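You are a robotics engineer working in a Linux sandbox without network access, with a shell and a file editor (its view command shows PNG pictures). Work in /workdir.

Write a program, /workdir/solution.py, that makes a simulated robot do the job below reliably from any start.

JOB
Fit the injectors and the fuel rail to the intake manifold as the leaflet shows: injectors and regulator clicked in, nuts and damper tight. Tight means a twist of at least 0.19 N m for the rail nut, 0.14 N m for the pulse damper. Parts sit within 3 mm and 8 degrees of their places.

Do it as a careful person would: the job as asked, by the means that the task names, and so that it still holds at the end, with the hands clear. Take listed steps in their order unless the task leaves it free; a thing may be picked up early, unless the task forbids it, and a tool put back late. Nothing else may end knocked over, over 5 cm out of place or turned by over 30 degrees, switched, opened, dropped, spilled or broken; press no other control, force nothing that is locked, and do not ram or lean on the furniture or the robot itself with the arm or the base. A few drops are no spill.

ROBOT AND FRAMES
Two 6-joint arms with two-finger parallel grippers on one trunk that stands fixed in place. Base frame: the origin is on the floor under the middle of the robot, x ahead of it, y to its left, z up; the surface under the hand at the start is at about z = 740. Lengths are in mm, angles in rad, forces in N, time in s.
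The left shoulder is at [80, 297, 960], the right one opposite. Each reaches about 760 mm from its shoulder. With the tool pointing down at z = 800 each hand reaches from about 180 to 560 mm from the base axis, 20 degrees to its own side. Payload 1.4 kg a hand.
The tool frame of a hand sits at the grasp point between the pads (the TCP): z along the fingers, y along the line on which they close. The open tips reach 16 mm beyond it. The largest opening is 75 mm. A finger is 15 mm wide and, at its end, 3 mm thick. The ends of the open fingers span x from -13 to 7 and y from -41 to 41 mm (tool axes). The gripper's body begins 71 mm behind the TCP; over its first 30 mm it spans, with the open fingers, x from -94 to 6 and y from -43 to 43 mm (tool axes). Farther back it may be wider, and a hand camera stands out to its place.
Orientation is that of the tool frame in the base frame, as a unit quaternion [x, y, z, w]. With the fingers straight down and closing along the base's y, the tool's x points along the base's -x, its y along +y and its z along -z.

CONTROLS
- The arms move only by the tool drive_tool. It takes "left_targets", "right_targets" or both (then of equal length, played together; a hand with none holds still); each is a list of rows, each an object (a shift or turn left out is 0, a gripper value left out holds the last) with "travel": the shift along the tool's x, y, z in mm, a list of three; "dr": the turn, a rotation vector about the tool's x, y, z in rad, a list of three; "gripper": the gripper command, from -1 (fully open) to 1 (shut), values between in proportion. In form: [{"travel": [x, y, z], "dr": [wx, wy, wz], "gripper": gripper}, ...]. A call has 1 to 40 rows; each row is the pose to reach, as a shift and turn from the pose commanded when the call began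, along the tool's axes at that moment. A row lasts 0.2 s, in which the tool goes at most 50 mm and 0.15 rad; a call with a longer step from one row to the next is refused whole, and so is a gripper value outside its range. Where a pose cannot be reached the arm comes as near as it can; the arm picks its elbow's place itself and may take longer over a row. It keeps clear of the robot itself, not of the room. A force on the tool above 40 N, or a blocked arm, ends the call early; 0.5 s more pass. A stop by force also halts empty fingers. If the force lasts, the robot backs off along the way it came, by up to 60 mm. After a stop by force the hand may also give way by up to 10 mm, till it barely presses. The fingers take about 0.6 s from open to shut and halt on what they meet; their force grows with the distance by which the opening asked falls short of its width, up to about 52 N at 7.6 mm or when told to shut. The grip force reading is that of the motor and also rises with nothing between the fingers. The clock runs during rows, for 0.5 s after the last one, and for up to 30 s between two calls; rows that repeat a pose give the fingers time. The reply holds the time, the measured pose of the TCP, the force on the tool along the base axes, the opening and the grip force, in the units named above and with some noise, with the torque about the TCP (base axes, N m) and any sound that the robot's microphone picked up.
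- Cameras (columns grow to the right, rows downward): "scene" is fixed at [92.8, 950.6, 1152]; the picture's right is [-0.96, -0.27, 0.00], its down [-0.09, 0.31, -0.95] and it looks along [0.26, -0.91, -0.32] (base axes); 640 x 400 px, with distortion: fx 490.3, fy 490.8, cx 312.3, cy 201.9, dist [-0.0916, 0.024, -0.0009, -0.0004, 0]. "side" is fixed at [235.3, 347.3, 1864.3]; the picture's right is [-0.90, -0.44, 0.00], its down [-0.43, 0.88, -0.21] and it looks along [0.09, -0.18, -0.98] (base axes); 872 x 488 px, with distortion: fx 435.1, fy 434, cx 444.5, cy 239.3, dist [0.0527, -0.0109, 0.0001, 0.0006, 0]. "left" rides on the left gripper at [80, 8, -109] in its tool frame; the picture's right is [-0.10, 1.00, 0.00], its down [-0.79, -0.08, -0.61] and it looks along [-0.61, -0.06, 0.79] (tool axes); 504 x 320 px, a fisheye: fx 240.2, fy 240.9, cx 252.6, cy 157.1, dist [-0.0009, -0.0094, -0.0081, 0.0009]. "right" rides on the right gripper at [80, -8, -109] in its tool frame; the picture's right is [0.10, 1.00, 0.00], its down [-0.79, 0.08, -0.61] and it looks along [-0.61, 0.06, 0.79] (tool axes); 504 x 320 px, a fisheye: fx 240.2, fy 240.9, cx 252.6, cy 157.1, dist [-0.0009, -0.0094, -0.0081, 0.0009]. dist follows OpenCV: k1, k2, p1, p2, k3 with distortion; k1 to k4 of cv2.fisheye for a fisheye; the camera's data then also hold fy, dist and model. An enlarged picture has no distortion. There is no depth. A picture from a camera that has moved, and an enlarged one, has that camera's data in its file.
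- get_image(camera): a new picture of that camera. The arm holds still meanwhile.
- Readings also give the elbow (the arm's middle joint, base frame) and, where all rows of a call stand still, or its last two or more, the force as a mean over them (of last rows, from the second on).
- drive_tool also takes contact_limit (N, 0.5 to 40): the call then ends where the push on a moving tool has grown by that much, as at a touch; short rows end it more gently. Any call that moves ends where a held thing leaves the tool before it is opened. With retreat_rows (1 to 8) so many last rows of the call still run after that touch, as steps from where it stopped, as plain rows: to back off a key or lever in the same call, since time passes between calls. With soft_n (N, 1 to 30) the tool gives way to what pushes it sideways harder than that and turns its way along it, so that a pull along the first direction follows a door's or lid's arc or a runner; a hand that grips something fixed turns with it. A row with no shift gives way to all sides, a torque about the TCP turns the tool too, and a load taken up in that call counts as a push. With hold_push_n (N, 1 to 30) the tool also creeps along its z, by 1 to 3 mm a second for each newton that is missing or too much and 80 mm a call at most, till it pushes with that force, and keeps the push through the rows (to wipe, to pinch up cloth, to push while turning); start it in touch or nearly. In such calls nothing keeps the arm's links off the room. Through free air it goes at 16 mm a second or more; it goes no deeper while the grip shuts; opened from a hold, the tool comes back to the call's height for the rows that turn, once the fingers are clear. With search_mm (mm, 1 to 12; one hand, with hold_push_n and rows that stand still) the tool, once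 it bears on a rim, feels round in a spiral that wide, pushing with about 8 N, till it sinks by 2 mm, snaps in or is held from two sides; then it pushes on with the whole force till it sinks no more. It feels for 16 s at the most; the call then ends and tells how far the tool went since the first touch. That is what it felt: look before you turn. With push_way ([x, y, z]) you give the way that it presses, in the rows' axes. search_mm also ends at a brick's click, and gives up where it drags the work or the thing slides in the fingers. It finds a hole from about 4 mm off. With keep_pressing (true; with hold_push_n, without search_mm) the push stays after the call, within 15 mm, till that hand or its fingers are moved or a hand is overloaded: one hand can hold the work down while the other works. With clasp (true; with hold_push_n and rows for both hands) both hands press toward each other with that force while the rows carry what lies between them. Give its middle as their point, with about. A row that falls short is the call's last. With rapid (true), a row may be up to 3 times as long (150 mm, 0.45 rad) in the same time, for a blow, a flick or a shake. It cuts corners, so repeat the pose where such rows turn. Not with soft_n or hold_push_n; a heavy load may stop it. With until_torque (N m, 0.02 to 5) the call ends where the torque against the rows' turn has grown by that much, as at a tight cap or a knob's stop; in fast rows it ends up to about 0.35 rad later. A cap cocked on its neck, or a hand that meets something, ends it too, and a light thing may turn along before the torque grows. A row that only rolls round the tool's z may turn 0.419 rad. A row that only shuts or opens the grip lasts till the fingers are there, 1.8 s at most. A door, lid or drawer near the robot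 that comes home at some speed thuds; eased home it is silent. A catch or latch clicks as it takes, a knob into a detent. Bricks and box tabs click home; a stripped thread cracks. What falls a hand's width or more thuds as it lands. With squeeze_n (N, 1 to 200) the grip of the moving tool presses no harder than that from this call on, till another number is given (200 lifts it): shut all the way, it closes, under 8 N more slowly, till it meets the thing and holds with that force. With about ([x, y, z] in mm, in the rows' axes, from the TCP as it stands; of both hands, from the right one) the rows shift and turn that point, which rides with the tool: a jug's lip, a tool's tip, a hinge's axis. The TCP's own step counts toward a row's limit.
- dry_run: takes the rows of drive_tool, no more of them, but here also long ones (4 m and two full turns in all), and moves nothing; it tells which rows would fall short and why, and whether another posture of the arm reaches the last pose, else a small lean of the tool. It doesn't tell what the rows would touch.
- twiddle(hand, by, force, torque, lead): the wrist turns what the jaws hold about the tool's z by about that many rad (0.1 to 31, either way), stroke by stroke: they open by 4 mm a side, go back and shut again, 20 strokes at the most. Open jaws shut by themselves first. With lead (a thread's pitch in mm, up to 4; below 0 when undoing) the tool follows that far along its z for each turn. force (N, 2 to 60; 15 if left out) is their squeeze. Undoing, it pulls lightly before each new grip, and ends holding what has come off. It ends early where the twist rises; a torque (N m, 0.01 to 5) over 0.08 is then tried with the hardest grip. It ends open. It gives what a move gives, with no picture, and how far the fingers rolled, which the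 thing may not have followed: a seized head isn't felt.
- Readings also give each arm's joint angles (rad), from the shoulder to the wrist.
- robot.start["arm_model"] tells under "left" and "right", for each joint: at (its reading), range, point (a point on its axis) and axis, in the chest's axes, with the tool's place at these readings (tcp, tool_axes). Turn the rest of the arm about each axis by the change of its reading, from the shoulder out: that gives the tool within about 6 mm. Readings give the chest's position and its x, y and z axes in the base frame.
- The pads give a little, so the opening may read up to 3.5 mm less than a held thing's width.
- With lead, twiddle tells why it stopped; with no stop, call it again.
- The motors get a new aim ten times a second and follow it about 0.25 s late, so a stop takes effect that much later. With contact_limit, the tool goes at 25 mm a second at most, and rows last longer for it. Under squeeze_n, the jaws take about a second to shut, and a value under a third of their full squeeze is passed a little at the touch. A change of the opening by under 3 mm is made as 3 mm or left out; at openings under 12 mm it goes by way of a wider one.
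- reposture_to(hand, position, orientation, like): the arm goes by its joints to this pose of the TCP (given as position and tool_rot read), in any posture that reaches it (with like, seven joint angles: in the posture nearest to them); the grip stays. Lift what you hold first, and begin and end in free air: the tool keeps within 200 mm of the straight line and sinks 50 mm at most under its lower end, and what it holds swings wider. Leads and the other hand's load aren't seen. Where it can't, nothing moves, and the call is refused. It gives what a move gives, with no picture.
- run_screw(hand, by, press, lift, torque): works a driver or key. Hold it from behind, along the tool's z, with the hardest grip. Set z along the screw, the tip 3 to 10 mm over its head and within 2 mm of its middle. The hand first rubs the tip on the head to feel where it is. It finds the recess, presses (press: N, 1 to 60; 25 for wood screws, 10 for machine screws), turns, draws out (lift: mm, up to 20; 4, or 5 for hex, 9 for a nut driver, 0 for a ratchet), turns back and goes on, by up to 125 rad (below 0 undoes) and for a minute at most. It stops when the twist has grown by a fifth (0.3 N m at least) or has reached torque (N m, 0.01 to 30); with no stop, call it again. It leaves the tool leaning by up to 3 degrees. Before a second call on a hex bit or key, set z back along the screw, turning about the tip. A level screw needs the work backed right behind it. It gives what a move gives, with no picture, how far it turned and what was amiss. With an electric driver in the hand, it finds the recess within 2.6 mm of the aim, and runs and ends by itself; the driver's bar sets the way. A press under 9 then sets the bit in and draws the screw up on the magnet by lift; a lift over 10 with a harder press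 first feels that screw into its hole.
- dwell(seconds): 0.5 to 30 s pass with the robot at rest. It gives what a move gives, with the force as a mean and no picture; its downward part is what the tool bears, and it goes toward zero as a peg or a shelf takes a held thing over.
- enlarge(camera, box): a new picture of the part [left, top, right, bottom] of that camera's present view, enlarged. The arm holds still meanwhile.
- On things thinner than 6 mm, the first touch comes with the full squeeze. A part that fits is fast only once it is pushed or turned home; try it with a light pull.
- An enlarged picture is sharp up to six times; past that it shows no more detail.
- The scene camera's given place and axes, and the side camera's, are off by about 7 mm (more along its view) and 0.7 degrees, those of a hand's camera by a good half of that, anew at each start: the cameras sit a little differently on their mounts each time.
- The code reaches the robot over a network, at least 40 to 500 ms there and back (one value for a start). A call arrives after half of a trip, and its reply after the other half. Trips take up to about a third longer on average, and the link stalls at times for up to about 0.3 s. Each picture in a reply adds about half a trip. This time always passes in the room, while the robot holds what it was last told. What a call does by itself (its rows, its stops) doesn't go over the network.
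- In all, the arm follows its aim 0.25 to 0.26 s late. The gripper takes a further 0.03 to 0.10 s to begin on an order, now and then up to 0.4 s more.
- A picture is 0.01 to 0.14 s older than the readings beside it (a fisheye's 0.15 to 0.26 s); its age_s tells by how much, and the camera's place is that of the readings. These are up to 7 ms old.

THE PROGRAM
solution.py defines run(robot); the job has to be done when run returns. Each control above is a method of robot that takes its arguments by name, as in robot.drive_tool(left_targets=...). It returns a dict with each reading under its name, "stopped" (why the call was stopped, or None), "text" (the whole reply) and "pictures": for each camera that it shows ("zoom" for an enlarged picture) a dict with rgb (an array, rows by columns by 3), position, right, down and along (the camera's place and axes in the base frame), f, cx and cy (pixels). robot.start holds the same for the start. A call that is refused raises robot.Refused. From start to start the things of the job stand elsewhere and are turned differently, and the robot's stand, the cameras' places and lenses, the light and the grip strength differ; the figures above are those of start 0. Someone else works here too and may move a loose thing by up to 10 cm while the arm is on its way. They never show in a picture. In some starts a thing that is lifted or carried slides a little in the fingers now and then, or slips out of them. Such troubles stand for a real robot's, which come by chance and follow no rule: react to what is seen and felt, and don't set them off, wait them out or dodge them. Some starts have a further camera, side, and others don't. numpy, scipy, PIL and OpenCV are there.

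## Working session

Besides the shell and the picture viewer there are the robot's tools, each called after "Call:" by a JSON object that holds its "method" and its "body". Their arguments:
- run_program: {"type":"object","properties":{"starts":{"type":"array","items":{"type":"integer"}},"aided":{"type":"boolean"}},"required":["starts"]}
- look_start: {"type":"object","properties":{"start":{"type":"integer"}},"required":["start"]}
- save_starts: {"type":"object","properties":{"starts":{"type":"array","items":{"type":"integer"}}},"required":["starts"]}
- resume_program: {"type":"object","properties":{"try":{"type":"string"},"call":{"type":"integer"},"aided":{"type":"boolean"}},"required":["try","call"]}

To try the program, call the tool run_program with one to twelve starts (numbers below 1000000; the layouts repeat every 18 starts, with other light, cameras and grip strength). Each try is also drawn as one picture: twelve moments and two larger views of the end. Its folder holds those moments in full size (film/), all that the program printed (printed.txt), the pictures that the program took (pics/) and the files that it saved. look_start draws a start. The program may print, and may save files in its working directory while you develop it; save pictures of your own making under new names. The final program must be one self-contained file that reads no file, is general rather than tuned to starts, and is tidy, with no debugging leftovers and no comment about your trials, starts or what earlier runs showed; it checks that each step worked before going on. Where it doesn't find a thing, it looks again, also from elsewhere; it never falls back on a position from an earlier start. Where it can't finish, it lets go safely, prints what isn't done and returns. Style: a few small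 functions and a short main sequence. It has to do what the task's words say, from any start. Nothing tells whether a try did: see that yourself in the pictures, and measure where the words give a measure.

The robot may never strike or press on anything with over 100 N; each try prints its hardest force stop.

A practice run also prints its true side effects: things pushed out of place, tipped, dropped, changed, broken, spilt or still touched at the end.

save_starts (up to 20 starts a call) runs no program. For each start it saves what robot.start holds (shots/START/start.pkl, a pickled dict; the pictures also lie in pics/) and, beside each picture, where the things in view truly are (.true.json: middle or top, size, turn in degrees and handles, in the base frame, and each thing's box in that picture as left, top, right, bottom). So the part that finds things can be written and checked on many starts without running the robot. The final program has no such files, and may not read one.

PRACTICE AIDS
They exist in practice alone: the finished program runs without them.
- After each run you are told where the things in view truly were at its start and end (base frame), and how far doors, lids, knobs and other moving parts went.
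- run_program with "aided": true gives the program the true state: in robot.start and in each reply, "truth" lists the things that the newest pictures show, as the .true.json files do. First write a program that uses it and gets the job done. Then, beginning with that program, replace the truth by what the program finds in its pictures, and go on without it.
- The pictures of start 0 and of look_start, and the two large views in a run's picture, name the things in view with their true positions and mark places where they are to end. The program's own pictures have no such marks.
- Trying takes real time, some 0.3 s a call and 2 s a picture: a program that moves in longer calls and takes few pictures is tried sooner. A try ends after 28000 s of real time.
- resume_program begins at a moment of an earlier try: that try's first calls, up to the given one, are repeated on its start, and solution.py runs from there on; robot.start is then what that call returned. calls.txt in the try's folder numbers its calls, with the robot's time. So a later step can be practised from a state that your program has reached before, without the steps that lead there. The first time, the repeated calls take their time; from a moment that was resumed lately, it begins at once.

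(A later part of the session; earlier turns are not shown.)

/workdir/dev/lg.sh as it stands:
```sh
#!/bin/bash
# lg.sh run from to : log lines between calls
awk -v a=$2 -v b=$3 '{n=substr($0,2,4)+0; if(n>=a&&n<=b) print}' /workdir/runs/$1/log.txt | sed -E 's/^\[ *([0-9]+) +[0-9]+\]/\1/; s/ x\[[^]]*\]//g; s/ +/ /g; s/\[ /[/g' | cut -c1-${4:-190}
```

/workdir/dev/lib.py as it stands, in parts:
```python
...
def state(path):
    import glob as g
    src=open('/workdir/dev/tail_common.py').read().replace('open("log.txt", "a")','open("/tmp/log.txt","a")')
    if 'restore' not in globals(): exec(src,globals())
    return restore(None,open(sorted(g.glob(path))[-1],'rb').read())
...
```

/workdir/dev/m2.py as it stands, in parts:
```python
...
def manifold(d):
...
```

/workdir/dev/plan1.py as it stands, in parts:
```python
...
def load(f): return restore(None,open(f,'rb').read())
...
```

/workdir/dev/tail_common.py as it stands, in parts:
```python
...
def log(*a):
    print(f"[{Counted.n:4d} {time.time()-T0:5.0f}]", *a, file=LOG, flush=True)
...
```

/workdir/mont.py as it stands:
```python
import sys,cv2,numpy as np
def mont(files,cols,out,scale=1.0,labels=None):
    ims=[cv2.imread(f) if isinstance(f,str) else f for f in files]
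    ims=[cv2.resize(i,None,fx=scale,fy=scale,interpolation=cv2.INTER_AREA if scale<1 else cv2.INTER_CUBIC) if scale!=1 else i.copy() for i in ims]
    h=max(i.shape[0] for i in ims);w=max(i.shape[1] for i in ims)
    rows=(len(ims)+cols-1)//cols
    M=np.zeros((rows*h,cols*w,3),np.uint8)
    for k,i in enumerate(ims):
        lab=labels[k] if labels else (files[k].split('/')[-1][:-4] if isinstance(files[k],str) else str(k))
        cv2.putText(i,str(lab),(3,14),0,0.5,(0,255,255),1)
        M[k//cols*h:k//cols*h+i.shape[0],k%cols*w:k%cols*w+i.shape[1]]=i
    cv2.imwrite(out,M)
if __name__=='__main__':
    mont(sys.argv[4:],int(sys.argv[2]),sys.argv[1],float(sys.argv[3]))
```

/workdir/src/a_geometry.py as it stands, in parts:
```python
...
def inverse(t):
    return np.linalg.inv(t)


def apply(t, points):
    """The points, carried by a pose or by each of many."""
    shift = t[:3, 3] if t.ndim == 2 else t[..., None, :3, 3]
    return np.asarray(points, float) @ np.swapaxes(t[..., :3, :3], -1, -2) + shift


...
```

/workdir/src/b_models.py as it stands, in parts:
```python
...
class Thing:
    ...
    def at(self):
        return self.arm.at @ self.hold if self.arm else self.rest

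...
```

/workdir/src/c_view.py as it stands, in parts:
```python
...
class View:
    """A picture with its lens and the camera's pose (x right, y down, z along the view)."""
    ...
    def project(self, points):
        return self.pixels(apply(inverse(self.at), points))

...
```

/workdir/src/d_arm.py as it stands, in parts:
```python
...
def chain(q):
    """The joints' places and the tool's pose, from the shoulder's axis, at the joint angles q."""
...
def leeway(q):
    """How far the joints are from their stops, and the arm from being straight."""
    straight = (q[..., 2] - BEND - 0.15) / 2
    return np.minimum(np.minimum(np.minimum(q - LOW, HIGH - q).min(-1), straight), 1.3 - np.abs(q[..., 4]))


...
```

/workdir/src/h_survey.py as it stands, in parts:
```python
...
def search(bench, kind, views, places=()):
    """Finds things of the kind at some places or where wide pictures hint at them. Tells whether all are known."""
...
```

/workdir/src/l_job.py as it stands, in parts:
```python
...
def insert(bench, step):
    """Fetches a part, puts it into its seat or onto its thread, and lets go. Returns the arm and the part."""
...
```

View /tmp/a.png

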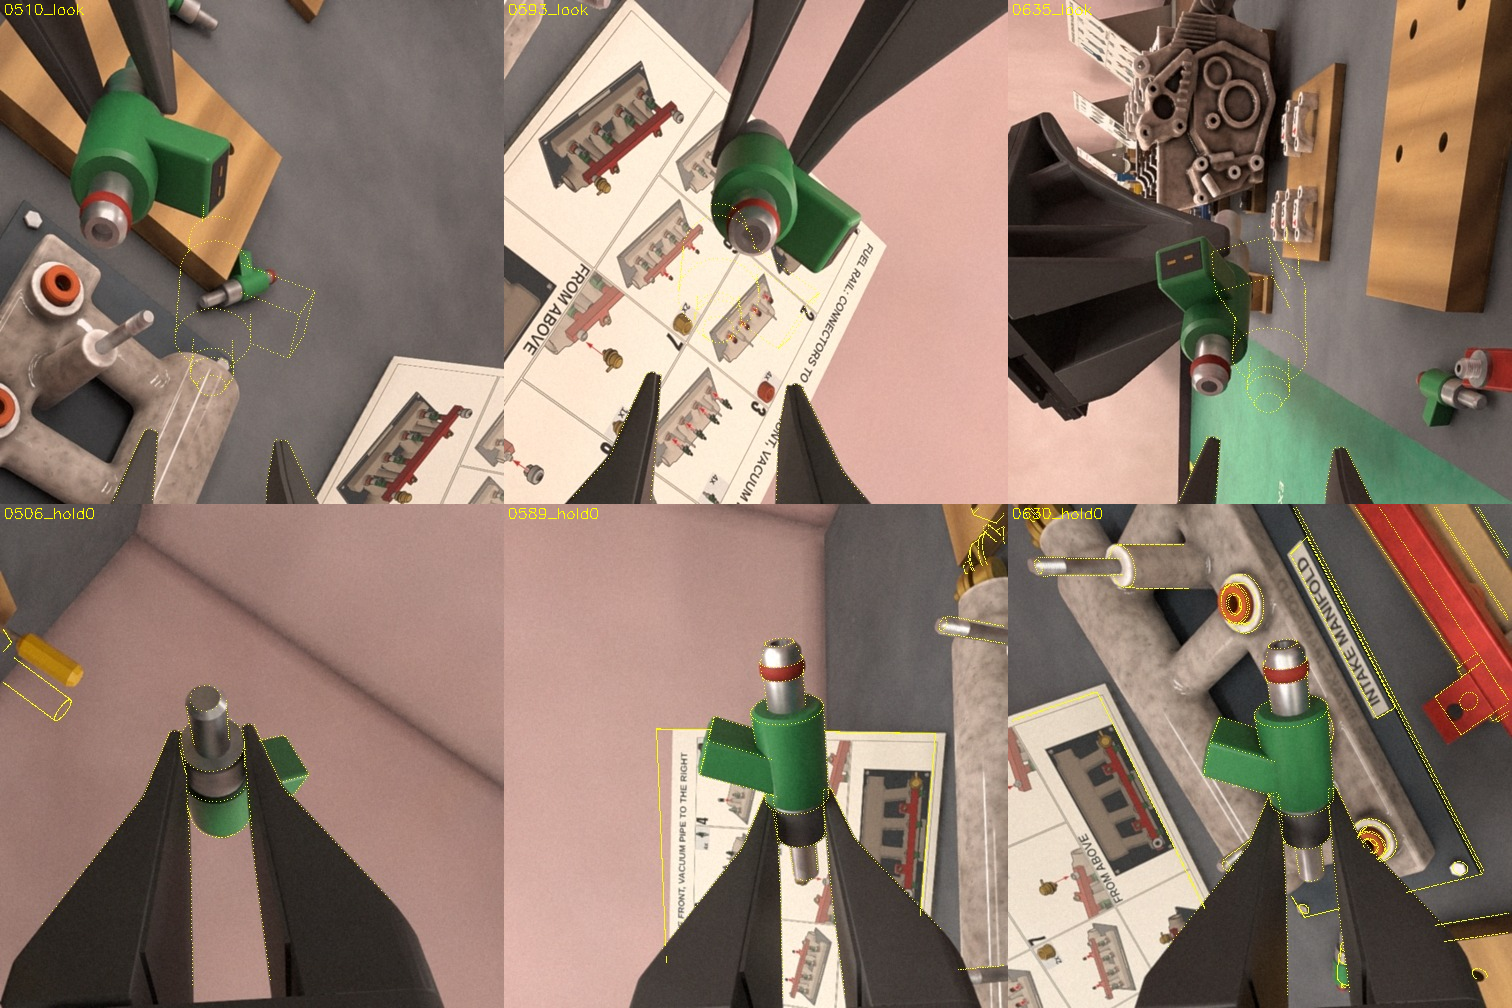

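View /tmp/b.png

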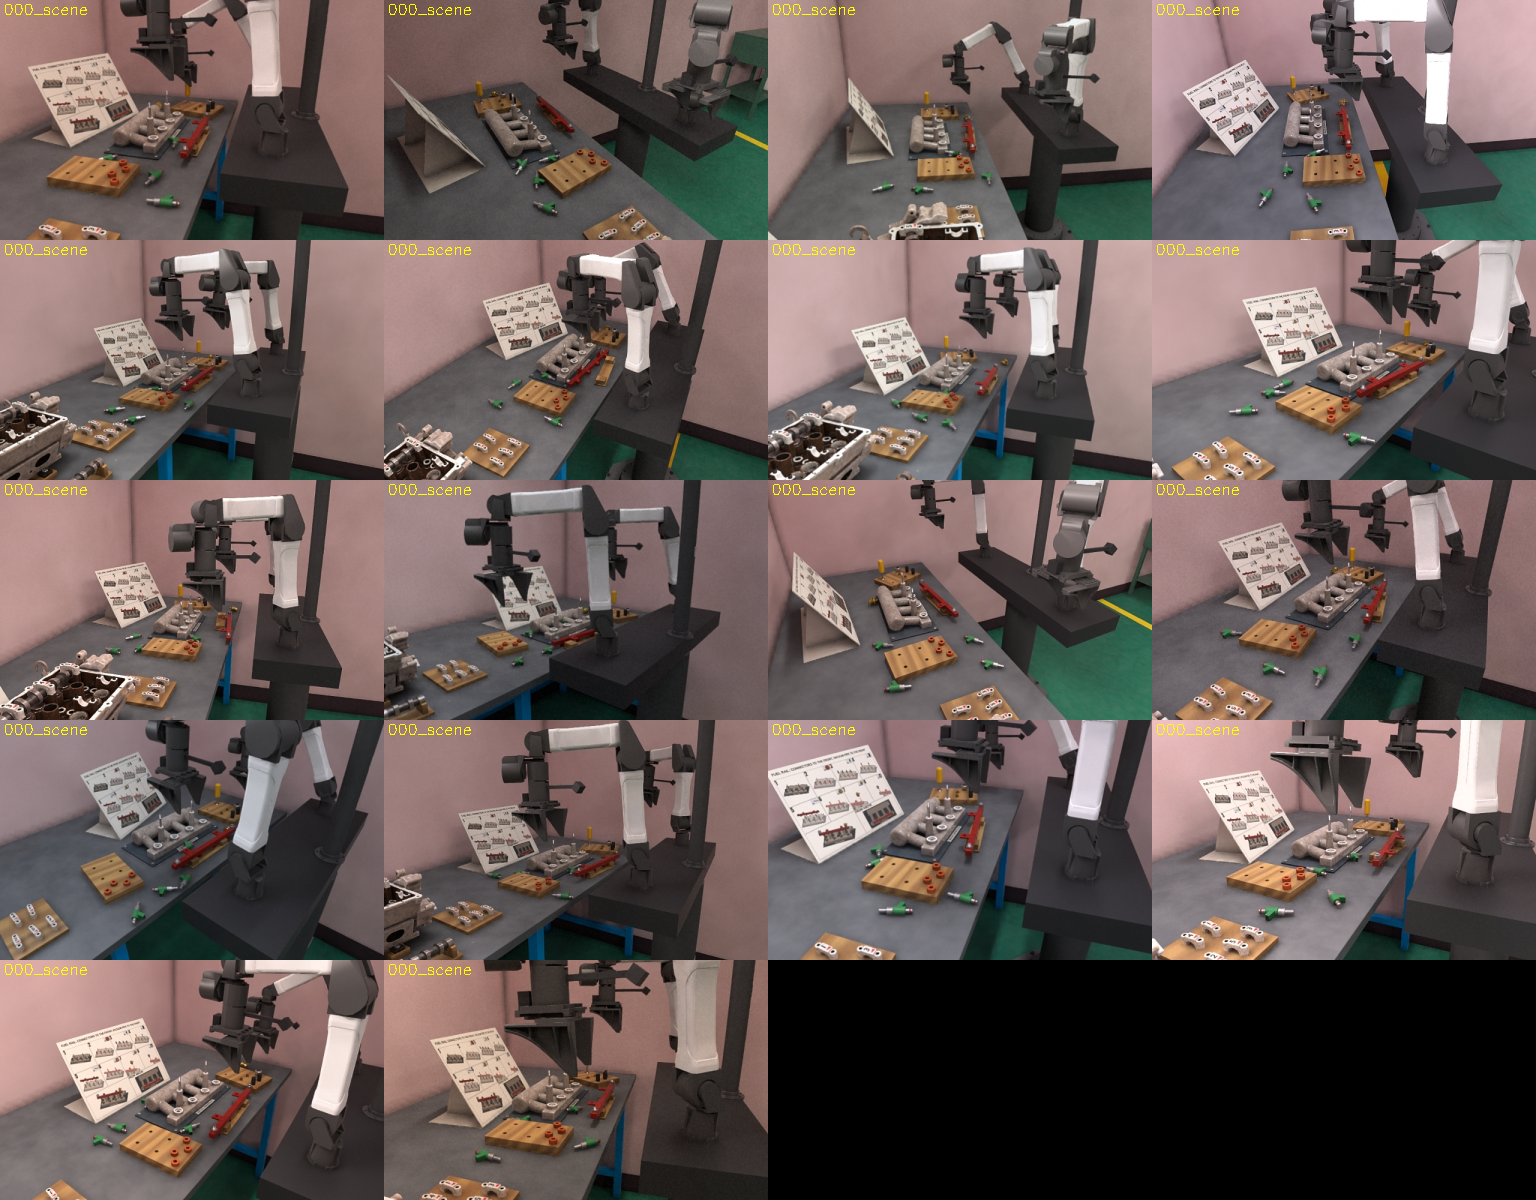

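```bash
cd /workdir; cat src/c_view.py | head -75; cat > /tmp/t.py <<'E'
import sys;sys.path.insert(0,'/workdir/dev')
from lib import *
ims=[];labs=[]
for s in range(18):
    st=pickle.load(open(f'/workdir/shots/{s}/start.pkl','rb'))
    tr=[t for f in glob.glob(f'/workdir/shots/{s}/pics/*.true.json') for t in json.load(open(f))]
    m=[t for t in tr if 'manifold' in t['name']]
    if not m: print(s,set(t['name'] for t in tr));continue
    m=np.array(m[0]['centre']);print(s,m,list(st['pictures']))
    cam='side' if 'side' in st['pictures'] else 'scene'
    v=View(st['pictures'][cam]);v.at=v.given
    ys,xs=np.meshgrid(np.arange(700,-800,-4.),np.arange(500,-400,-4.))
    P=np.stack([xs+m[0]-54,ys+m[1],xs*0+740],-1).reshape(-1,3)
    uv=v.project(P).reshape(*xs.shape,2).astype(np.float32)
    im=cv2.remap(v.rgb[...,::-1],uv[...,0],uv[...,1],cv2.INTER_LINEAR)
    im=np.clip(im*(110/np.median(im[im>0])),0,255).astype(np.uint8)
    for y in (-600,-500): im[::3,(700-y)//4]=(0,255,255)
    for x in (-200,-100): im[(500-x)//4,::3]=(0,255,255)
    ims.append(im);labs.append(f'{s} {cam}')
mont(ims,4,'/tmp/a.png',1,labs)
E
python3 /tmp/t.py
```

```text
# ---------------------------------------------------------------- pictures

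# An edge of a strongly coloured part shows that colour on one side: these weigh red, green and blue for it.
PAINTS = {"orange": [0.85, -0.3, -0.55], "green": [-0.85, 1.4, -0.55], "red": [1.0, -0.9, -0.1]}


class View:
    """A picture with its lens and the camera's pose (x right, y down, z along the view)."""

    def __init__(self, picture):
        self.rgb = np.ascontiguousarray(picture["rgb"])
        self.model = picture.get("model", "pinhole")
        self.dist = np.asarray(picture.get("dist", np.zeros(5)), float)
        self.focal = np.array([picture["f"], picture.get("fy", picture["f"])], float)
        self.centre = np.array([picture["cx"], picture["cy"]], float)
        self.size = np.array(self.rgb.shape[1::-1])
        self.given = frame(picture["position"], picture["along"], np.asarray(picture["right"], float))
        self.at = self.given
        self.smooth = cv2.GaussianBlur(np.log(self.rgb.astype(np.float32) + 12), (0, 0), 0.8)

    def pixels(self, local):
        """Where points given in the camera's frame show."""
        k, flat, z = self.dist, local[..., :2], local[..., 2:]
        r = np.maximum(norm(flat, axis=-1, keepdims=True), 1e-9)
        if self.model == "fisheye":
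            a = np.minimum(np.arctan2(r, z), 1.45)
            return flat / r * a * np.polyval([k[3], k[2], k[1], k[0], 1], a * a) * self.focal + self.centre
        flat = flat / np.maximum(z, 0.2 * r)
        r2 = np.minimum((flat ** 2).sum(-1, keepdims=True), 2.0)
        skew = 2 * flat * (flat @ k[[3, 2]])[..., None] + r2 * k[[3, 2]]
        return (flat * (1 + k[0] * r2 + k[1] * r2 ** 2) + skew) * self.focal + self.centre

    def project(self, points):
        return self.pixels(apply(inverse(self.at), points))

    def rays(self, pixels):
        flat = (np.asarray(pixels, float).reshape(-1, 1, 2) - self.centre) / self.focal
        if self.model == "fisheye":
            flat = cv2.fisheye.undistortPoints(flat, np.eye(3), self.dist)
        else:
            flat = cv2.undistortPoints(flat, np.eye(3), self.dist)
        return unit(np.c_[flat[:, 0], np.ones(len(flat))]) @ self.at[:3, :3].T

    def on_level(self, pixels, z):
        rays = self.rays(pixels)
        return self.at[:3, 3] + rays * ((z - self.at[2, 3]) / np.minimum(rays[:, 2:], -1e-3))

    def inside(self, pixels, margin=0):
        ok = ((pixels >= margin) & (pixels <= self.size - 1 - margin)).all(-1)
        if self.model == "fisheye":
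            ok &= norm(pixels - self.centre, axis=-1) < 0.485 * self.size[0] - margin
        return ok


def sample(image, pixels):
    p = pixels.astype(np.float32)
    return cv2.remap(image, p[..., 0], p[..., 1], cv2.INTER_LINEAR, borderMode=cv2.BORDER_REPLICATE)


class Outline:
    """The edges of a shape that a view shows, as points. The shape's pose is given in the camera's frame."""

    def __init__(self, view, shape, local, screens=(), step=None):
        self.view, self.shape, self.eye = view, shape, inverse(local)[:3, 3]
        parts = [solid.outline(self.eye, step or np.clip(shape.reach / 40, 0.7, 2.5)) for solid in shape]
        points, tangents = (np.vstack([part[i] for part in parts]) for i in (0, 1))
        index = np.flatnonzero(view.inside(view.pixels(apply(local, points)), 3))
        for screen, at in [(shape, local), *screens]:
            if len(index):
                back = inverse(at)
                index = index[~screen.hides(apply(back @ local, points[index]), back[:3, 3])]
        self.points, self.tangents = points[index], tangents[index]
        self.paint = np.repeat([PAINTS.get(solid.colour, 0 * X) for solid in shape], [len(part[0]) for part in parts], 0)[index]Traceback (most recent call last):
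  File "/tmp/t.py", line 7, in <module>
    m=[t for t in tr if 'manifold' in t['name']]
                                      ~^^^^^^^^
TypeError: string indices must be integers, not 'str'
```

View /tmp/a.png

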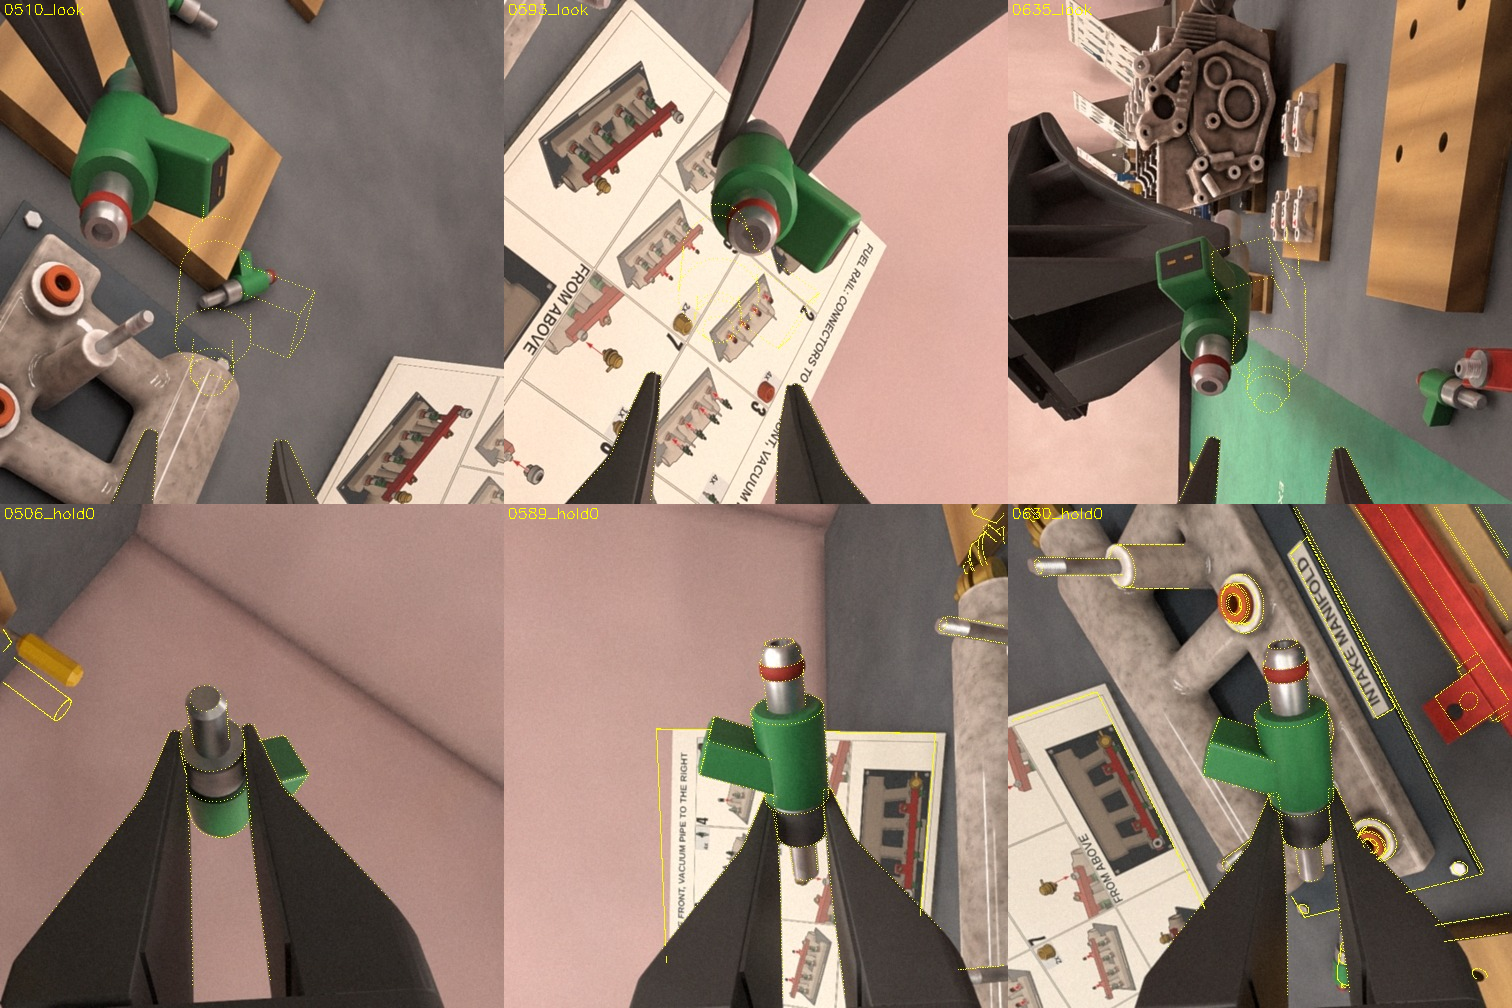

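```bash
cd /workdir; head -c 600 shots/0/pics/000_scene.true.json; python3 - <<'E'
import json,glob
n=set()
for f in glob.glob('/workdir/shots/*/pics/*.true.json'):
    d=json.load(open(f))
    d=d if isinstance(d,list) else d['things']
    n|={t['name'] for t in d}
print(n)
E
```

```text
{"time_s": 0.0, "things": [{"name": "injector seal", "centre": [427.0, 391.0, 772.0], "size": [22.0, 22.0, 13.0], "yaw": -90.0, "tilt": 0, "foot_top_z": [766.0, 779.0], "box": [183, 296, 199, 310]}, {"name": "injector seal", "centre": [452.0, 359.0, 772.0], "size": [22.0, 22.0, 13.0], "yaw": -90.0, "tilt": 0, "foot_top_z": [766.0, 779.0], "box": [179, 284, 194, 297]}, {"name": "injector seal", "centre": [428.0, 327.0, 772.0], "size": [22.0, 22.0, 13.0], "yaw": -90.0, "tilt": 0, "foot_top_z": [766.0, 779.0], "box": [202, 276, 217, 289]}, {"name": "injector seal", "centre": [452.0, 295.0, 772.0]{'injector seal', 'pulse damper', 'yellow nut driver', 'fuel injector', 'fuel rail', 'rail nut', 'rail rest', 'number three inlet cap', 'pressure regulator', 'rail spacer', 'fittings board'}
```

```bash
cd /workdir; cat > /tmp/t.py <<'E'
import sys;sys.path.insert(0,'/workdir/dev')
from lib import *
import re
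M={}
for f in sorted(glob.glob('/workdir/runs/*/log.txt')):
    s=int(f.split('start')[1].split('/')[0])%18
    for l in open(f):
        m=re.search(r'SURVEY.*\[ *([-\d.]+) +([-\d.]+) +740',l)
        if m: M.setdefault(s,[]).append((float(m[1]),float(m[2])))
ims=[];labs=[];MM={}
for s in range(18):
    st=pickle.load(open(f'/workdir/shots/{s}/start.pkl','rb'))
    if s not in M: print(s,'none');continue
    m=np.mean(M[s],0);m=np.array([round((m[0]-25)/50)*50+25,round(m[1]/50)*50]);MM[s]=m.tolist()
    cam='side' if 'side' in st['pictures'] else 'scene'
    v=View(st['pictures'][cam]);v.at=v.given
    ys,xs=np.meshgrid(np.arange(700,-800,-4.),np.arange(600,-400,-4.))
    P=np.stack([xs+m[0],ys+m[1],xs*0+740],-1).reshape(-1,3)
    uv=v.project(P).reshape(*xs.shape,2).astype(np.float32)
    im=cv2.remap(v.rgb[...,::-1],uv[...,0],uv[...,1],cv2.INTER_LINEAR)
    im=np.clip(im*(110/np.median(im[im>0])),0,255).astype(np.uint8)
    for y in (-600,-500): im[::4,(700-y)//4]=(0,255,255)
    for x in (-200,-100): im[(600-x)//4,::4]=(0,255,255)
    ims.append(im);labs.append(f'{s} {cam} {m}')
print(MM)
mont(ims,4,'/tmp/c.png',1,labs)
E
python3 /tmp/t.py
```

```text
16 none
17 none
{0: [425, 0], 1: [525, -100], 2: [575, 50], 3: [425, -100], 4: [475, -50], 5: [425, 0], 6: [475, -50], 7: [475, 50], 8: [475, -100], 9: [475, -50], 10: [525, -100], 11: [425, 100], 12: [475, 100], 13: [525, -50], 14: [475, 0], 15: [475, -50]}
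```

View /tmp/c.png

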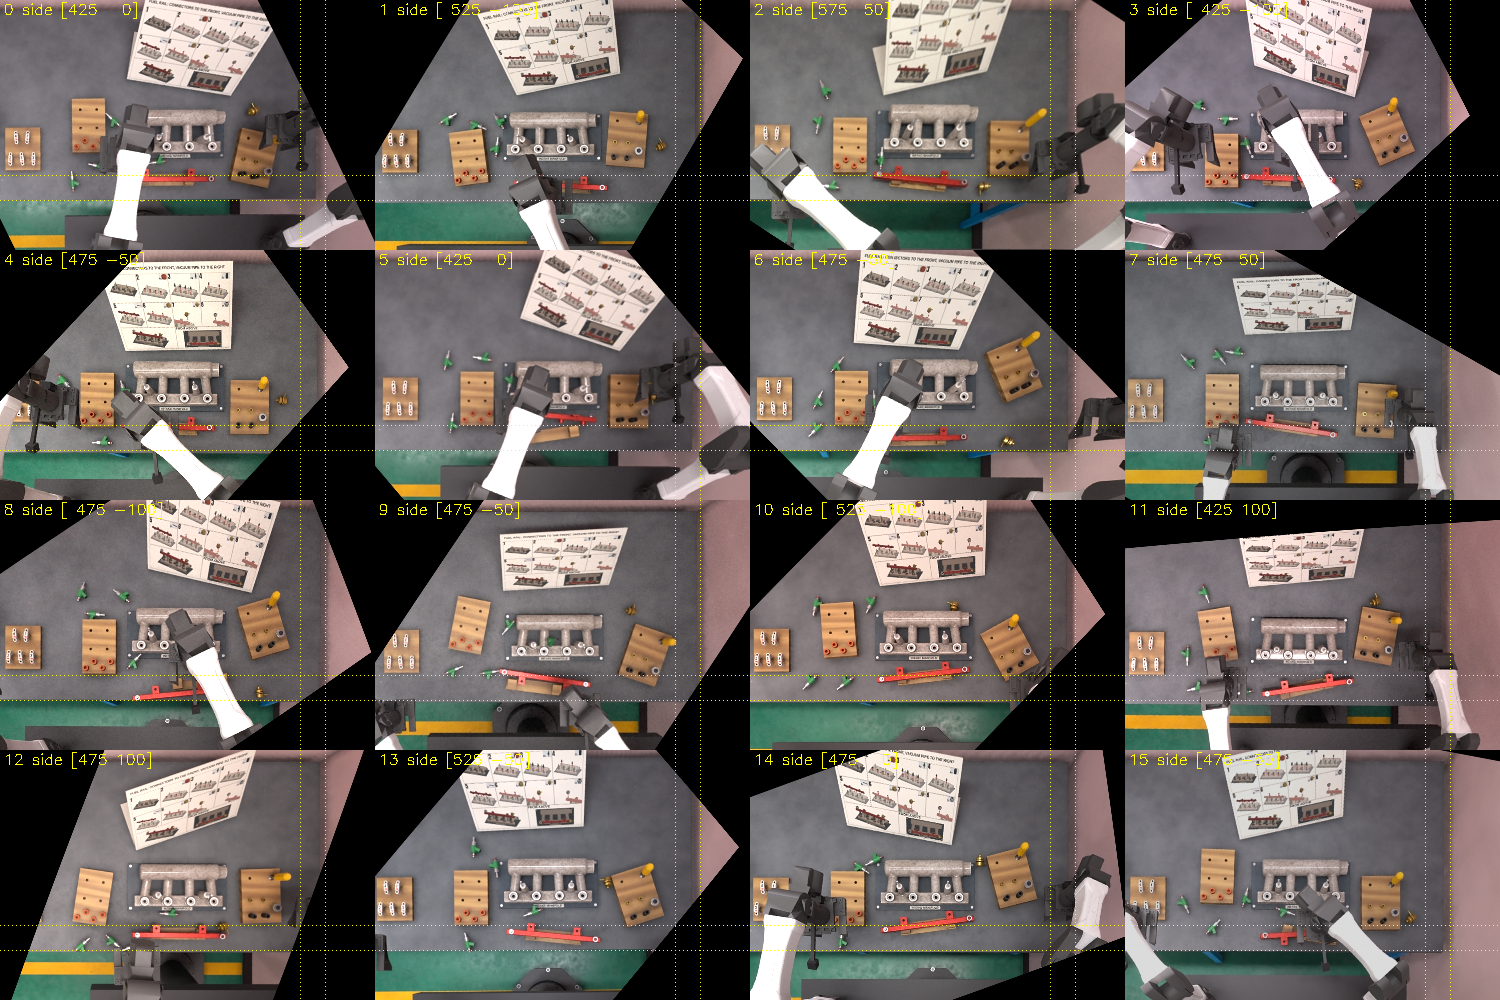

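```bash
cd /workdir; cat > /tmp/t.py <<'E'
import sys;sys.path.insert(0,'/workdir/dev')
from lib import *
import re
for run in sorted(glob.glob('/workdir/runs/048_*')):
    for l in open(run+'/log.txt'):
        if 'TROUBLE' in l and ('falls short' in l or 'stopped on' in l or 'refused' in l):
            n=int(l[1:5]);b=state(f'{run}/st/{n:04d}_trouble.pkl');a=b.arms['right arm' in l]
            if 'start51' in run and n>1350: continue
            j,t=chain(a.q+a.error[6:12]);inv=inverse(b.manifold.at)
            print(run[-2:],n,a.side[0],'short' if 'short' in l else 'STOP',a.q,'lee',leeway(a.q).round(2),'tcp',a.at[:3,3].round(),'z',a.at[:3,2].round(2),'cam',(a.at@a.mount)[:3,3].round(),'motor',apply(inv@a.at,[-126,0,-180]).round(),'F',a.force,l.split('<')[-4:-1] if 0 else ''.join(l.split(' <')[3:6]).strip())
E
python3 /tmp/t.py;  dev/lg.sh 048_start49 1498 1640 220 | head -70
```

```text
38 1599 r STOP [ 0.82  0.95  1.29  0.87  0.17 -1.26] lee 0.45 tcp [432. -13. 778.] z [ 0.12 -0.14 -0.98] cam [465. -62. 903.] motor [-234.   66.  193.] F [-5.4  5.  29.4] slideline_upset_down
41 483 r short [-0.17  0.11  1.87  1.06 -0.59 -1.39] lee 0.47 tcp [ 364. -300.  944.] z [ 0.12  0.56 -0.82] cam [ 339. -424.  988.] motor [ -30. -298.  423.] F [ 1.8 -1.3  1. ] movego_and_seewatch
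41 1751 r STOP [ 0.22 -0.12  1.98  0.93  0.71  1.12] lee 0.59 tcp [ 354. -318.  984.] z [ 0.36 -0.57 -0.74] cam [ 274. -214. 1013.] motor [ -66. -287.  462.] F [-0.3 -0.1 -0.1] moveline_upenter
41 1791 r short [ 0.4  -0.19  2.5   0.7   0.03 -0.07] lee 0.56 tcp [ 213. -248.  854.] z [ 0.06  0.02 -1.  ] cam [ 143. -297.  957.] motor [ -95. -189.  302.] F [ 1.1  0.3 -0.6] movego_and_seeclose_view
41 1856 r STOP [-0.52  0.77  1.28  0.91 -0.02 -0.11] lee 0.44 tcp [ 436. -525.  847.] z [ 0.14 -0.02 -0.99] cam [ 346. -504.  944.] motor [ 118. -566.  303.] F [ 1.8 -1.3  0.1] movego_and_seeclose_view
41 1991 l short [-0.55 -0.64  2.52  0.64 -0.    0.05] lee 0.53 tcp [230. 193. 920.] z [ 0.43 -0.29 -0.86] cam [120. 272. 979.] motor [-166.  191.  400.] F [0.5 0.5 1.1] movego_and_seeview_from_above
41 2131 l short [-0.58 -0.63  2.52  0.63 -0.02  0.04] lee 0.53 tcp [229. 190. 919.] z [ 0.43 -0.28 -0.86] cam [120. 269. 978.] motor [-168.  186.  399.] F [ 1.1 -0.1  0.7] movego_and_seeview_from_above
41 2203 r STOP [0.15 0.78 1.48 0.86 0.12 1.72] lee 0.34 tcp [ 475. -222.  789.] z [-0.03 -0.11 -0.99] cam [ 466. -133.  889.] motor [  74. -322.  241.] F [-3.6 -1.3 29.5] slidegrippick_up
48 471 r short [ 0.47 -0.11  2.3   1.31  0.86  0.62] lee 0.22 tcp [ 230. -351.  951.] z [ 0.09 -0.77 -0.63] cam [ 143. -278. 1019.] motor [-151. -304.  338.] F [1.4 1.3 0.3] moveparkpick_up
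49 493 l STOP [ 0.04  0.11  1.73  0.96 -0.03 -0.07] lee 0.58 tcp [391. 321. 971.] z [ 0.31  0.08 -0.95] cam [ 284.  312. 1045.] motor [-62. 363. 441.] F [ 0.7 -0.9 -0.8] movego_and_seewatch
49 1590 l short [-0.45 -0.65  2.44  0.81  0.07  0.02] lee 0.61 tcp [229. 213. 942.] z [ 0.42 -0.24 -0.87] cam [127. 276. 994.] motor [-268.  248.  421.] F [ 1.4 -0.1  0.7] movego_and_seeview_from_above
49 1659 l short [-0.48 -0.63  2.44  0.8   0.05 -0.  ] lee 0.62 tcp [229. 210. 940.] z [ 0.42 -0.23 -0.88] cam [127. 272. 994.] motor [-266.  243.  419.] F [ 1.7 -0.3  0.8] movego_and_seeview_from_above
49 1728 l short [-0.45 -0.63  2.45  0.78  0.06  0.01] lee 0.6 tcp [232. 213. 938.] z [ 0.43 -0.23 -0.87] cam [129. 274. 990.] motor [-264.  248.  417.] F [ 0.8 -0.2  0.7] movego_and_seeview_from_above
49 1797 l short [-0.46 -0.64  2.44  0.81  0.05  0.02] lee 0.62 tcp [229. 212. 942.] z [ 0.43 -0.23 -0.88] cam [127. 275. 995.] motor [-268.  245.  421.] F [ 0.7 -0.5  1.2] movego_and_seeview_from_above
49 1866 l short [-0.44 -0.64  2.43  0.82  0.06  0.02] lee 0.62 tcp [229. 216. 942.] z [ 0.42 -0.23 -0.88] cam [126. 277. 996.] motor [-266.  250.  421.] F [-0.6 -0.8 -1.3] movego_and_seeview_from_above
49 1935 l short [-0.47 -0.64  2.45  0.79  0.06  0.01] lee 0.61 tcp [229. 210. 940.] z [ 0.43 -0.24 -0.87] cam [127. 273. 992.] motor [-268.  245.  418.] F [1.2 0.8 1.8] movego_and_seeview_from_above
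49 2004 l short [-0.46 -0.63  2.44  0.8   0.06  0.02] lee 0.61 tcp [229. 211. 940.] z [ 0.42 -0.23 -0.88] cam [128. 275. 993.] motor [-266.  245.  418.] F [ 0.7 -1.1  0.9] movego_and_seeview_from_above
50 562 r short [ 0.32 -0.79  2.4   1.06 -0.07  0.27] lee 0.47 tcp [ 193. -251.  946.] z [ 0.4   0.21 -0.89] cam [  69. -289. 1012.] motor [-254. -285.  419.] F [ 0.7 -0.7  0.5] movego_and_seeview_from_above
50 608 l STOP [-0.24  0.14  2.33  1.27  0.17  0.21] lee 0.26 tcp [151. 259. 889.] z [-0.54 -0.03 -0.84] cam [ 149.  298. 1022.] motor [-144.  216.  239.] F [18.7 -1.6  3.6] follow_movego_and_see
50 683 l short [-0.3  -0.92  2.35  1.26 -0.03  0.08] lee 0.28 tcp [182. 272. 990.] z [ 0.48 -0.1  -0.87] cam [  64.  313. 1049.] motor [-291.  249.  468.] F [ 0.3 -0.9  2.1] movego_and_seeview_from_above
50 880 l short [-0.53 -0.58  2.46  0.76  0.03  0.04] lee 0.59 tcp [248. 189. 941.] z [ 0.44 -0.28 -0.85] cam [143. 260. 994.] motor [-231.  180.  420.] F [2.1 0.3 1.3] movego_and_seeview_from_above
51 1347 r STOP [-0.68  0.57  1.12  1.41 -0.32  0.42] lee 0.12 tcp [ 409. -493.  989.] z [ 0.31  0.2  -0.93] cam [ 321. -448. 1092.] motor [ -68. -588.  415.] F [ 0.5 -0.2 -1. ] movegrippick_up
1498 measure 0.64 1.0s r[2.4 -0.9 -0.6] l[-1.4 0.8 1.4] [26.3 88.5 98. ] z[-0.02 0.01 1. ]
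1498 seated True true [551.0, 39.0, 855.0] -19.0 0
1498 FITTED spacer 2305s cpu 262s mem 327M
1499 grip left rail h18 t0.90 [-153.5 -21.2 11.4] z[0.02 0. 1. ]
1504 look left rail 0.09 moved [0. 0. 0.] [-153.5 -21.2 11.4] z[0.02 0. 1. ]
1504 TROUBLE the rail is not where it was <look <grip <pick_up <fetch <insert <fit_part <carry_out <work
1508 recovered None
1508 LOOK_FOR rail [378.8 -67.78 774.64]
1514 large rail 0.05 [-8.8 8.2 112.1] z[-0.09 0.03 1. ]
1518 large rail 0.09 [-7.3 -0.6 117.3] z[0.11 -0.01 0.99]
1523 large rail 0.09 [2.9 0.8 106.4] z[-0.09 0.04 1. ]
1540 large rail 0.06 [14.5 -2.4 98.9] z[-0.04 -0.05 1. ]
1556 large rail 0.07 [-12.7 3.5 109.3] z[0.18 0.06 0.98]
1572 large rail 0.06 [14.8 0. 101.8] z[-0.11 -0.06 0.99]
1588 large rail 0.05 [-11.1 1.6 110.9] z[0.04 0.05 1. ]
1590 TROUBLE the left arm falls short <follow <follow_ <move <go_and_see <view_from_above <sweep <look_for <carry_out <work
1594 recovered None
1594 LOOK_FOR rail None
1609 large rail 0.06 [13.3 5.7 98. ] z[-0.05 -0.09 0.99]
1625 large rail 0.06 [-16. 2.4 109.7] z[0.18 0.05 0.98]
```

```bash
cd /workdir; dev/lg.sh 048_start49 440 520 200 | head -40; echo ...; dev/lg.sh 048_start49 985 1135 200; grep -n "thud" runs/048_start49/log.txt | cut -c1-200
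```

```text
442 hold left 0.71 [-0. 0.4 -0.6 -0.2 -0.3 -0.1] gap 20.7
442 SET_DOWN left [-90. 0. 0.] z[0. 0. 1.]
450 measure 0.66 0.8s l[0.7 0.5 1.3] r[-0.7 -1.1 0.5] hold[0.2 -0.6 0.4 -1. 0.1 0.1] [-90.9 0.7 16.6] z[-0.03 -0.01 1. ]
461 measure 0.68 0.5s l[0.4 0.6 -0.5] r[0.6 0.6 0.1] hold[0. -0. 0.1 0. 0.4 0.5] [-90.5 0.4 4.1] z[-0.01 0. 1. ]
463 push4 l F [3.9 -3.4 5. ] gap 20.7 load [-88.9 0.3 -5.2] z[-0.01 0.01 1. ]
469 grip right seal h13 t0.00 [-88.7 0.5 -5.4] z[-0.01 0.01 1. ]
474 look right seal 0.80 moved [-1.5 -0.5 3.6] [-90.2 0.1 -1.8] z[-0.01 0. 1. ]
481 look right seal 0.79 moved [-0.1 -0.4 0.3] [-90.3 -0.3 -1.5] z[-0.01 0.01 1. ]
486 gripped r F [-2. -1.9 0.9] gap 20.7 [-89.7 0.1 12.8]
489 hold right 0.70 [1.2 0.3 -1.2 -0.2 -0.6 -0.2] gap 20.7
493 !! drive_tool stopped in row 5 (right hand): the held thing left the tool; the commanded pose is now the measured one {} ['stopped in row 5 (right hand): the held thing left the tool; the commande
493 TROUBLE the left arm was stopped on its way <follow <follow_ <move <go_and_see <watch <line_up <enter <insert <fit_part <carry_out <work
499 recovered None
499 LOOK_FOR seal [512.41 -176.49 804.01]
507 inspect seal [517. -180. 783.] 0.68 [0.3 -132.7 38.8] z[0. 0. 1.]
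507 grip right seal h13 t0.00 [0.3 -132.7 38.8] z[0. 0. 1.]
511 look right seal 0.72 moved [0.7 1.4 2.5] [1.1 -131.2 41.3] z[0. -0.01 1. ]
518 look right seal 0.73 moved [-1.8 1.2 -0.2] [-0.7 -129.9 41.1] z[0. -0.02 1. ]
...
993 measure 0.60 1.4s r[-4.3 -2.2 -2.4] l[-0.2 0.9 -0.8] hold[0.1 0.1 -0. 0.6 -0.1 0.1] [23.1 -89.8 152.5] z[-0.01 0.01 1. ]
1004 measure 0.29 3.5s r[0. 0. 0.] l[0. 0. 0.] hold[0. 0. 0. -0. 0. 0.] [24.8 -88.6 151.8] z[0.01 0. 1. ]
1006 hold right 0.73 [-0.2 0. -0.1 -0.5 -0.4 -0. ] gap 17.4
1013 measure 0.30 3.8s r[0. 0. 0.] l[0. 0. 0.] hold[0. 0. 0. 0. 0. 0.] [25.7 -87.7 151.8] z[0.02 0. 1. ]
1015 hold right 0.74 [-0.1 0.1 -0.1 0. -0.1 0.1] gap 17.4
1022 measure 0.30 3.1s r[0. 0. 0.] l[0. 0. 0.] hold[-0. 0. 0. -0. 0. -0.] [25.9 -87.7 152. ] z[0.02 0. 1. ]
1024 hold right 0.75 [-0.1 0.1 -0.1 -0. -0.1 0.1] gap 17.4
1025 TROUBLE the spacer is not where it was <sight_load <line_up <enter <insert <fit_part <carry_out <work
1030 PUT_AWAY right
1032 FORCE r F [-1.1 -1.1 23.2] gap 17.7 load [-63.4 17. 35.1] z[-0.1 -0.05 0.99]
1033 !! drive_tool None {} ['heard: thud']
1033 push3 r F [-0.3 -0.4 5.3] gap 17.7 load [-103.1 -7.5 -23.1] z[0.02 0.02 1. ]
1037 recovered None
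1037 LOOK_FOR spacer [414.97 -52.29 734.21]
1044 inspect spacer [576. -40. 761.] 0.51 [44.1 22.9 12.2] z[0.9 -0.43 -0.01]
1044 grip right spacer h27 t0.60 [-69.1 -376.1 27.1] z[-0.01 0.01 1. ]
1049 look right spacer 0.73 moved [-4.9 -2.8 -1.1] [-73.8 -378.8 26.1] z[-0.02 0.01 1. ]
1056 look right spacer 0.78 moved [-0.7 -0.4 0.5] [-75.1 -379.1 26.5] z[0.01 0.01 1. ]
1062 gripped r F [1.5 -1.3 -0.5] gap 17.7 [-74.5 -379.1 53.4]
1065 hold right 0.76 [-0.6 -0.1 0.1 0.2 -0.2 0.1] gap 17.7
1073 measure 0.60 1.9s r[-0.5 0.8 1.1] l[-2.1 0.3 -0.4] hold[-0.3 0.1 -0.1 0.1 0.6 -0.4] [25.9 -88.7 161.8] z[-0. -0.01 1. ]
1084 measure 0.61 1.3s r[0.5 -1.3 -0.2] l[0.2 -0. -0.4] hold[-0.1 0.1 -0. 0.1 0.4 0.1] [27.6 -89.5 150.7] z[-0.01 -0. 1. ]
1095 measure 0.61 0.8s r[-0.5 2. 0.3] l[-0.3 0.3 0.2] hold[0.1 0. 0.1 -0. 0.2 -0.1] [26.2 -87.6 150.9] z[0.01 0. 1. ]
1106 measure 0.62 0.9s r[0.1 -0.2 -0.2] l[0.1 0.3 0. ] hold[-0.2 0. -0.1 0. -0.1 -0.1] [25.5 -89.7 148.6] z[0. 0. 1.]
1116 measure 0.62 1.2s r[0.2 0. 0.2] l[0.1 -0. 0.1] hold[0.2 0. 0.1 0.1 -0.2 -0. ] [26.3 -89.1 151. ] z[0. 0. 1.]
1118 push4 r F [-6.6 -1.3 4.6] gap 17.7 load [24.6 -88.6 96.8] z[-0.01 -0.01 1. ]
1119 press4 r F [1. -0.2 5.5] gap 17.7 load [24.7 -88.6 97.2] z[-0.01 -0.02 1. ]
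1120 push3 r F [-1.1 0.2 4.8] gap 17.7 load [24.8 -88.4 97.2] z[-0.01 -0.01 1. ]
1131 measure 0.59 1.4s r[0.9 0.3 -0.2] l[-1.5 -0.2 -0.3] [26.4 -88.4 97.7] z[-0.01 -0. 1. ]
1131 seated True true [551.0, -138.0, 855.0] -23.0 0
1131 FITTED spacer 1663s cpu 165s mem 327M
1131 SHOVE [576.74 -29.55 754.27] inf None None
1131 TROUBLE the spacer is out of reach <shove <fetch <insert <fit_part <carry_out <work
228:[1033   946]    !! drive_tool None {} ['heard: thud']
```

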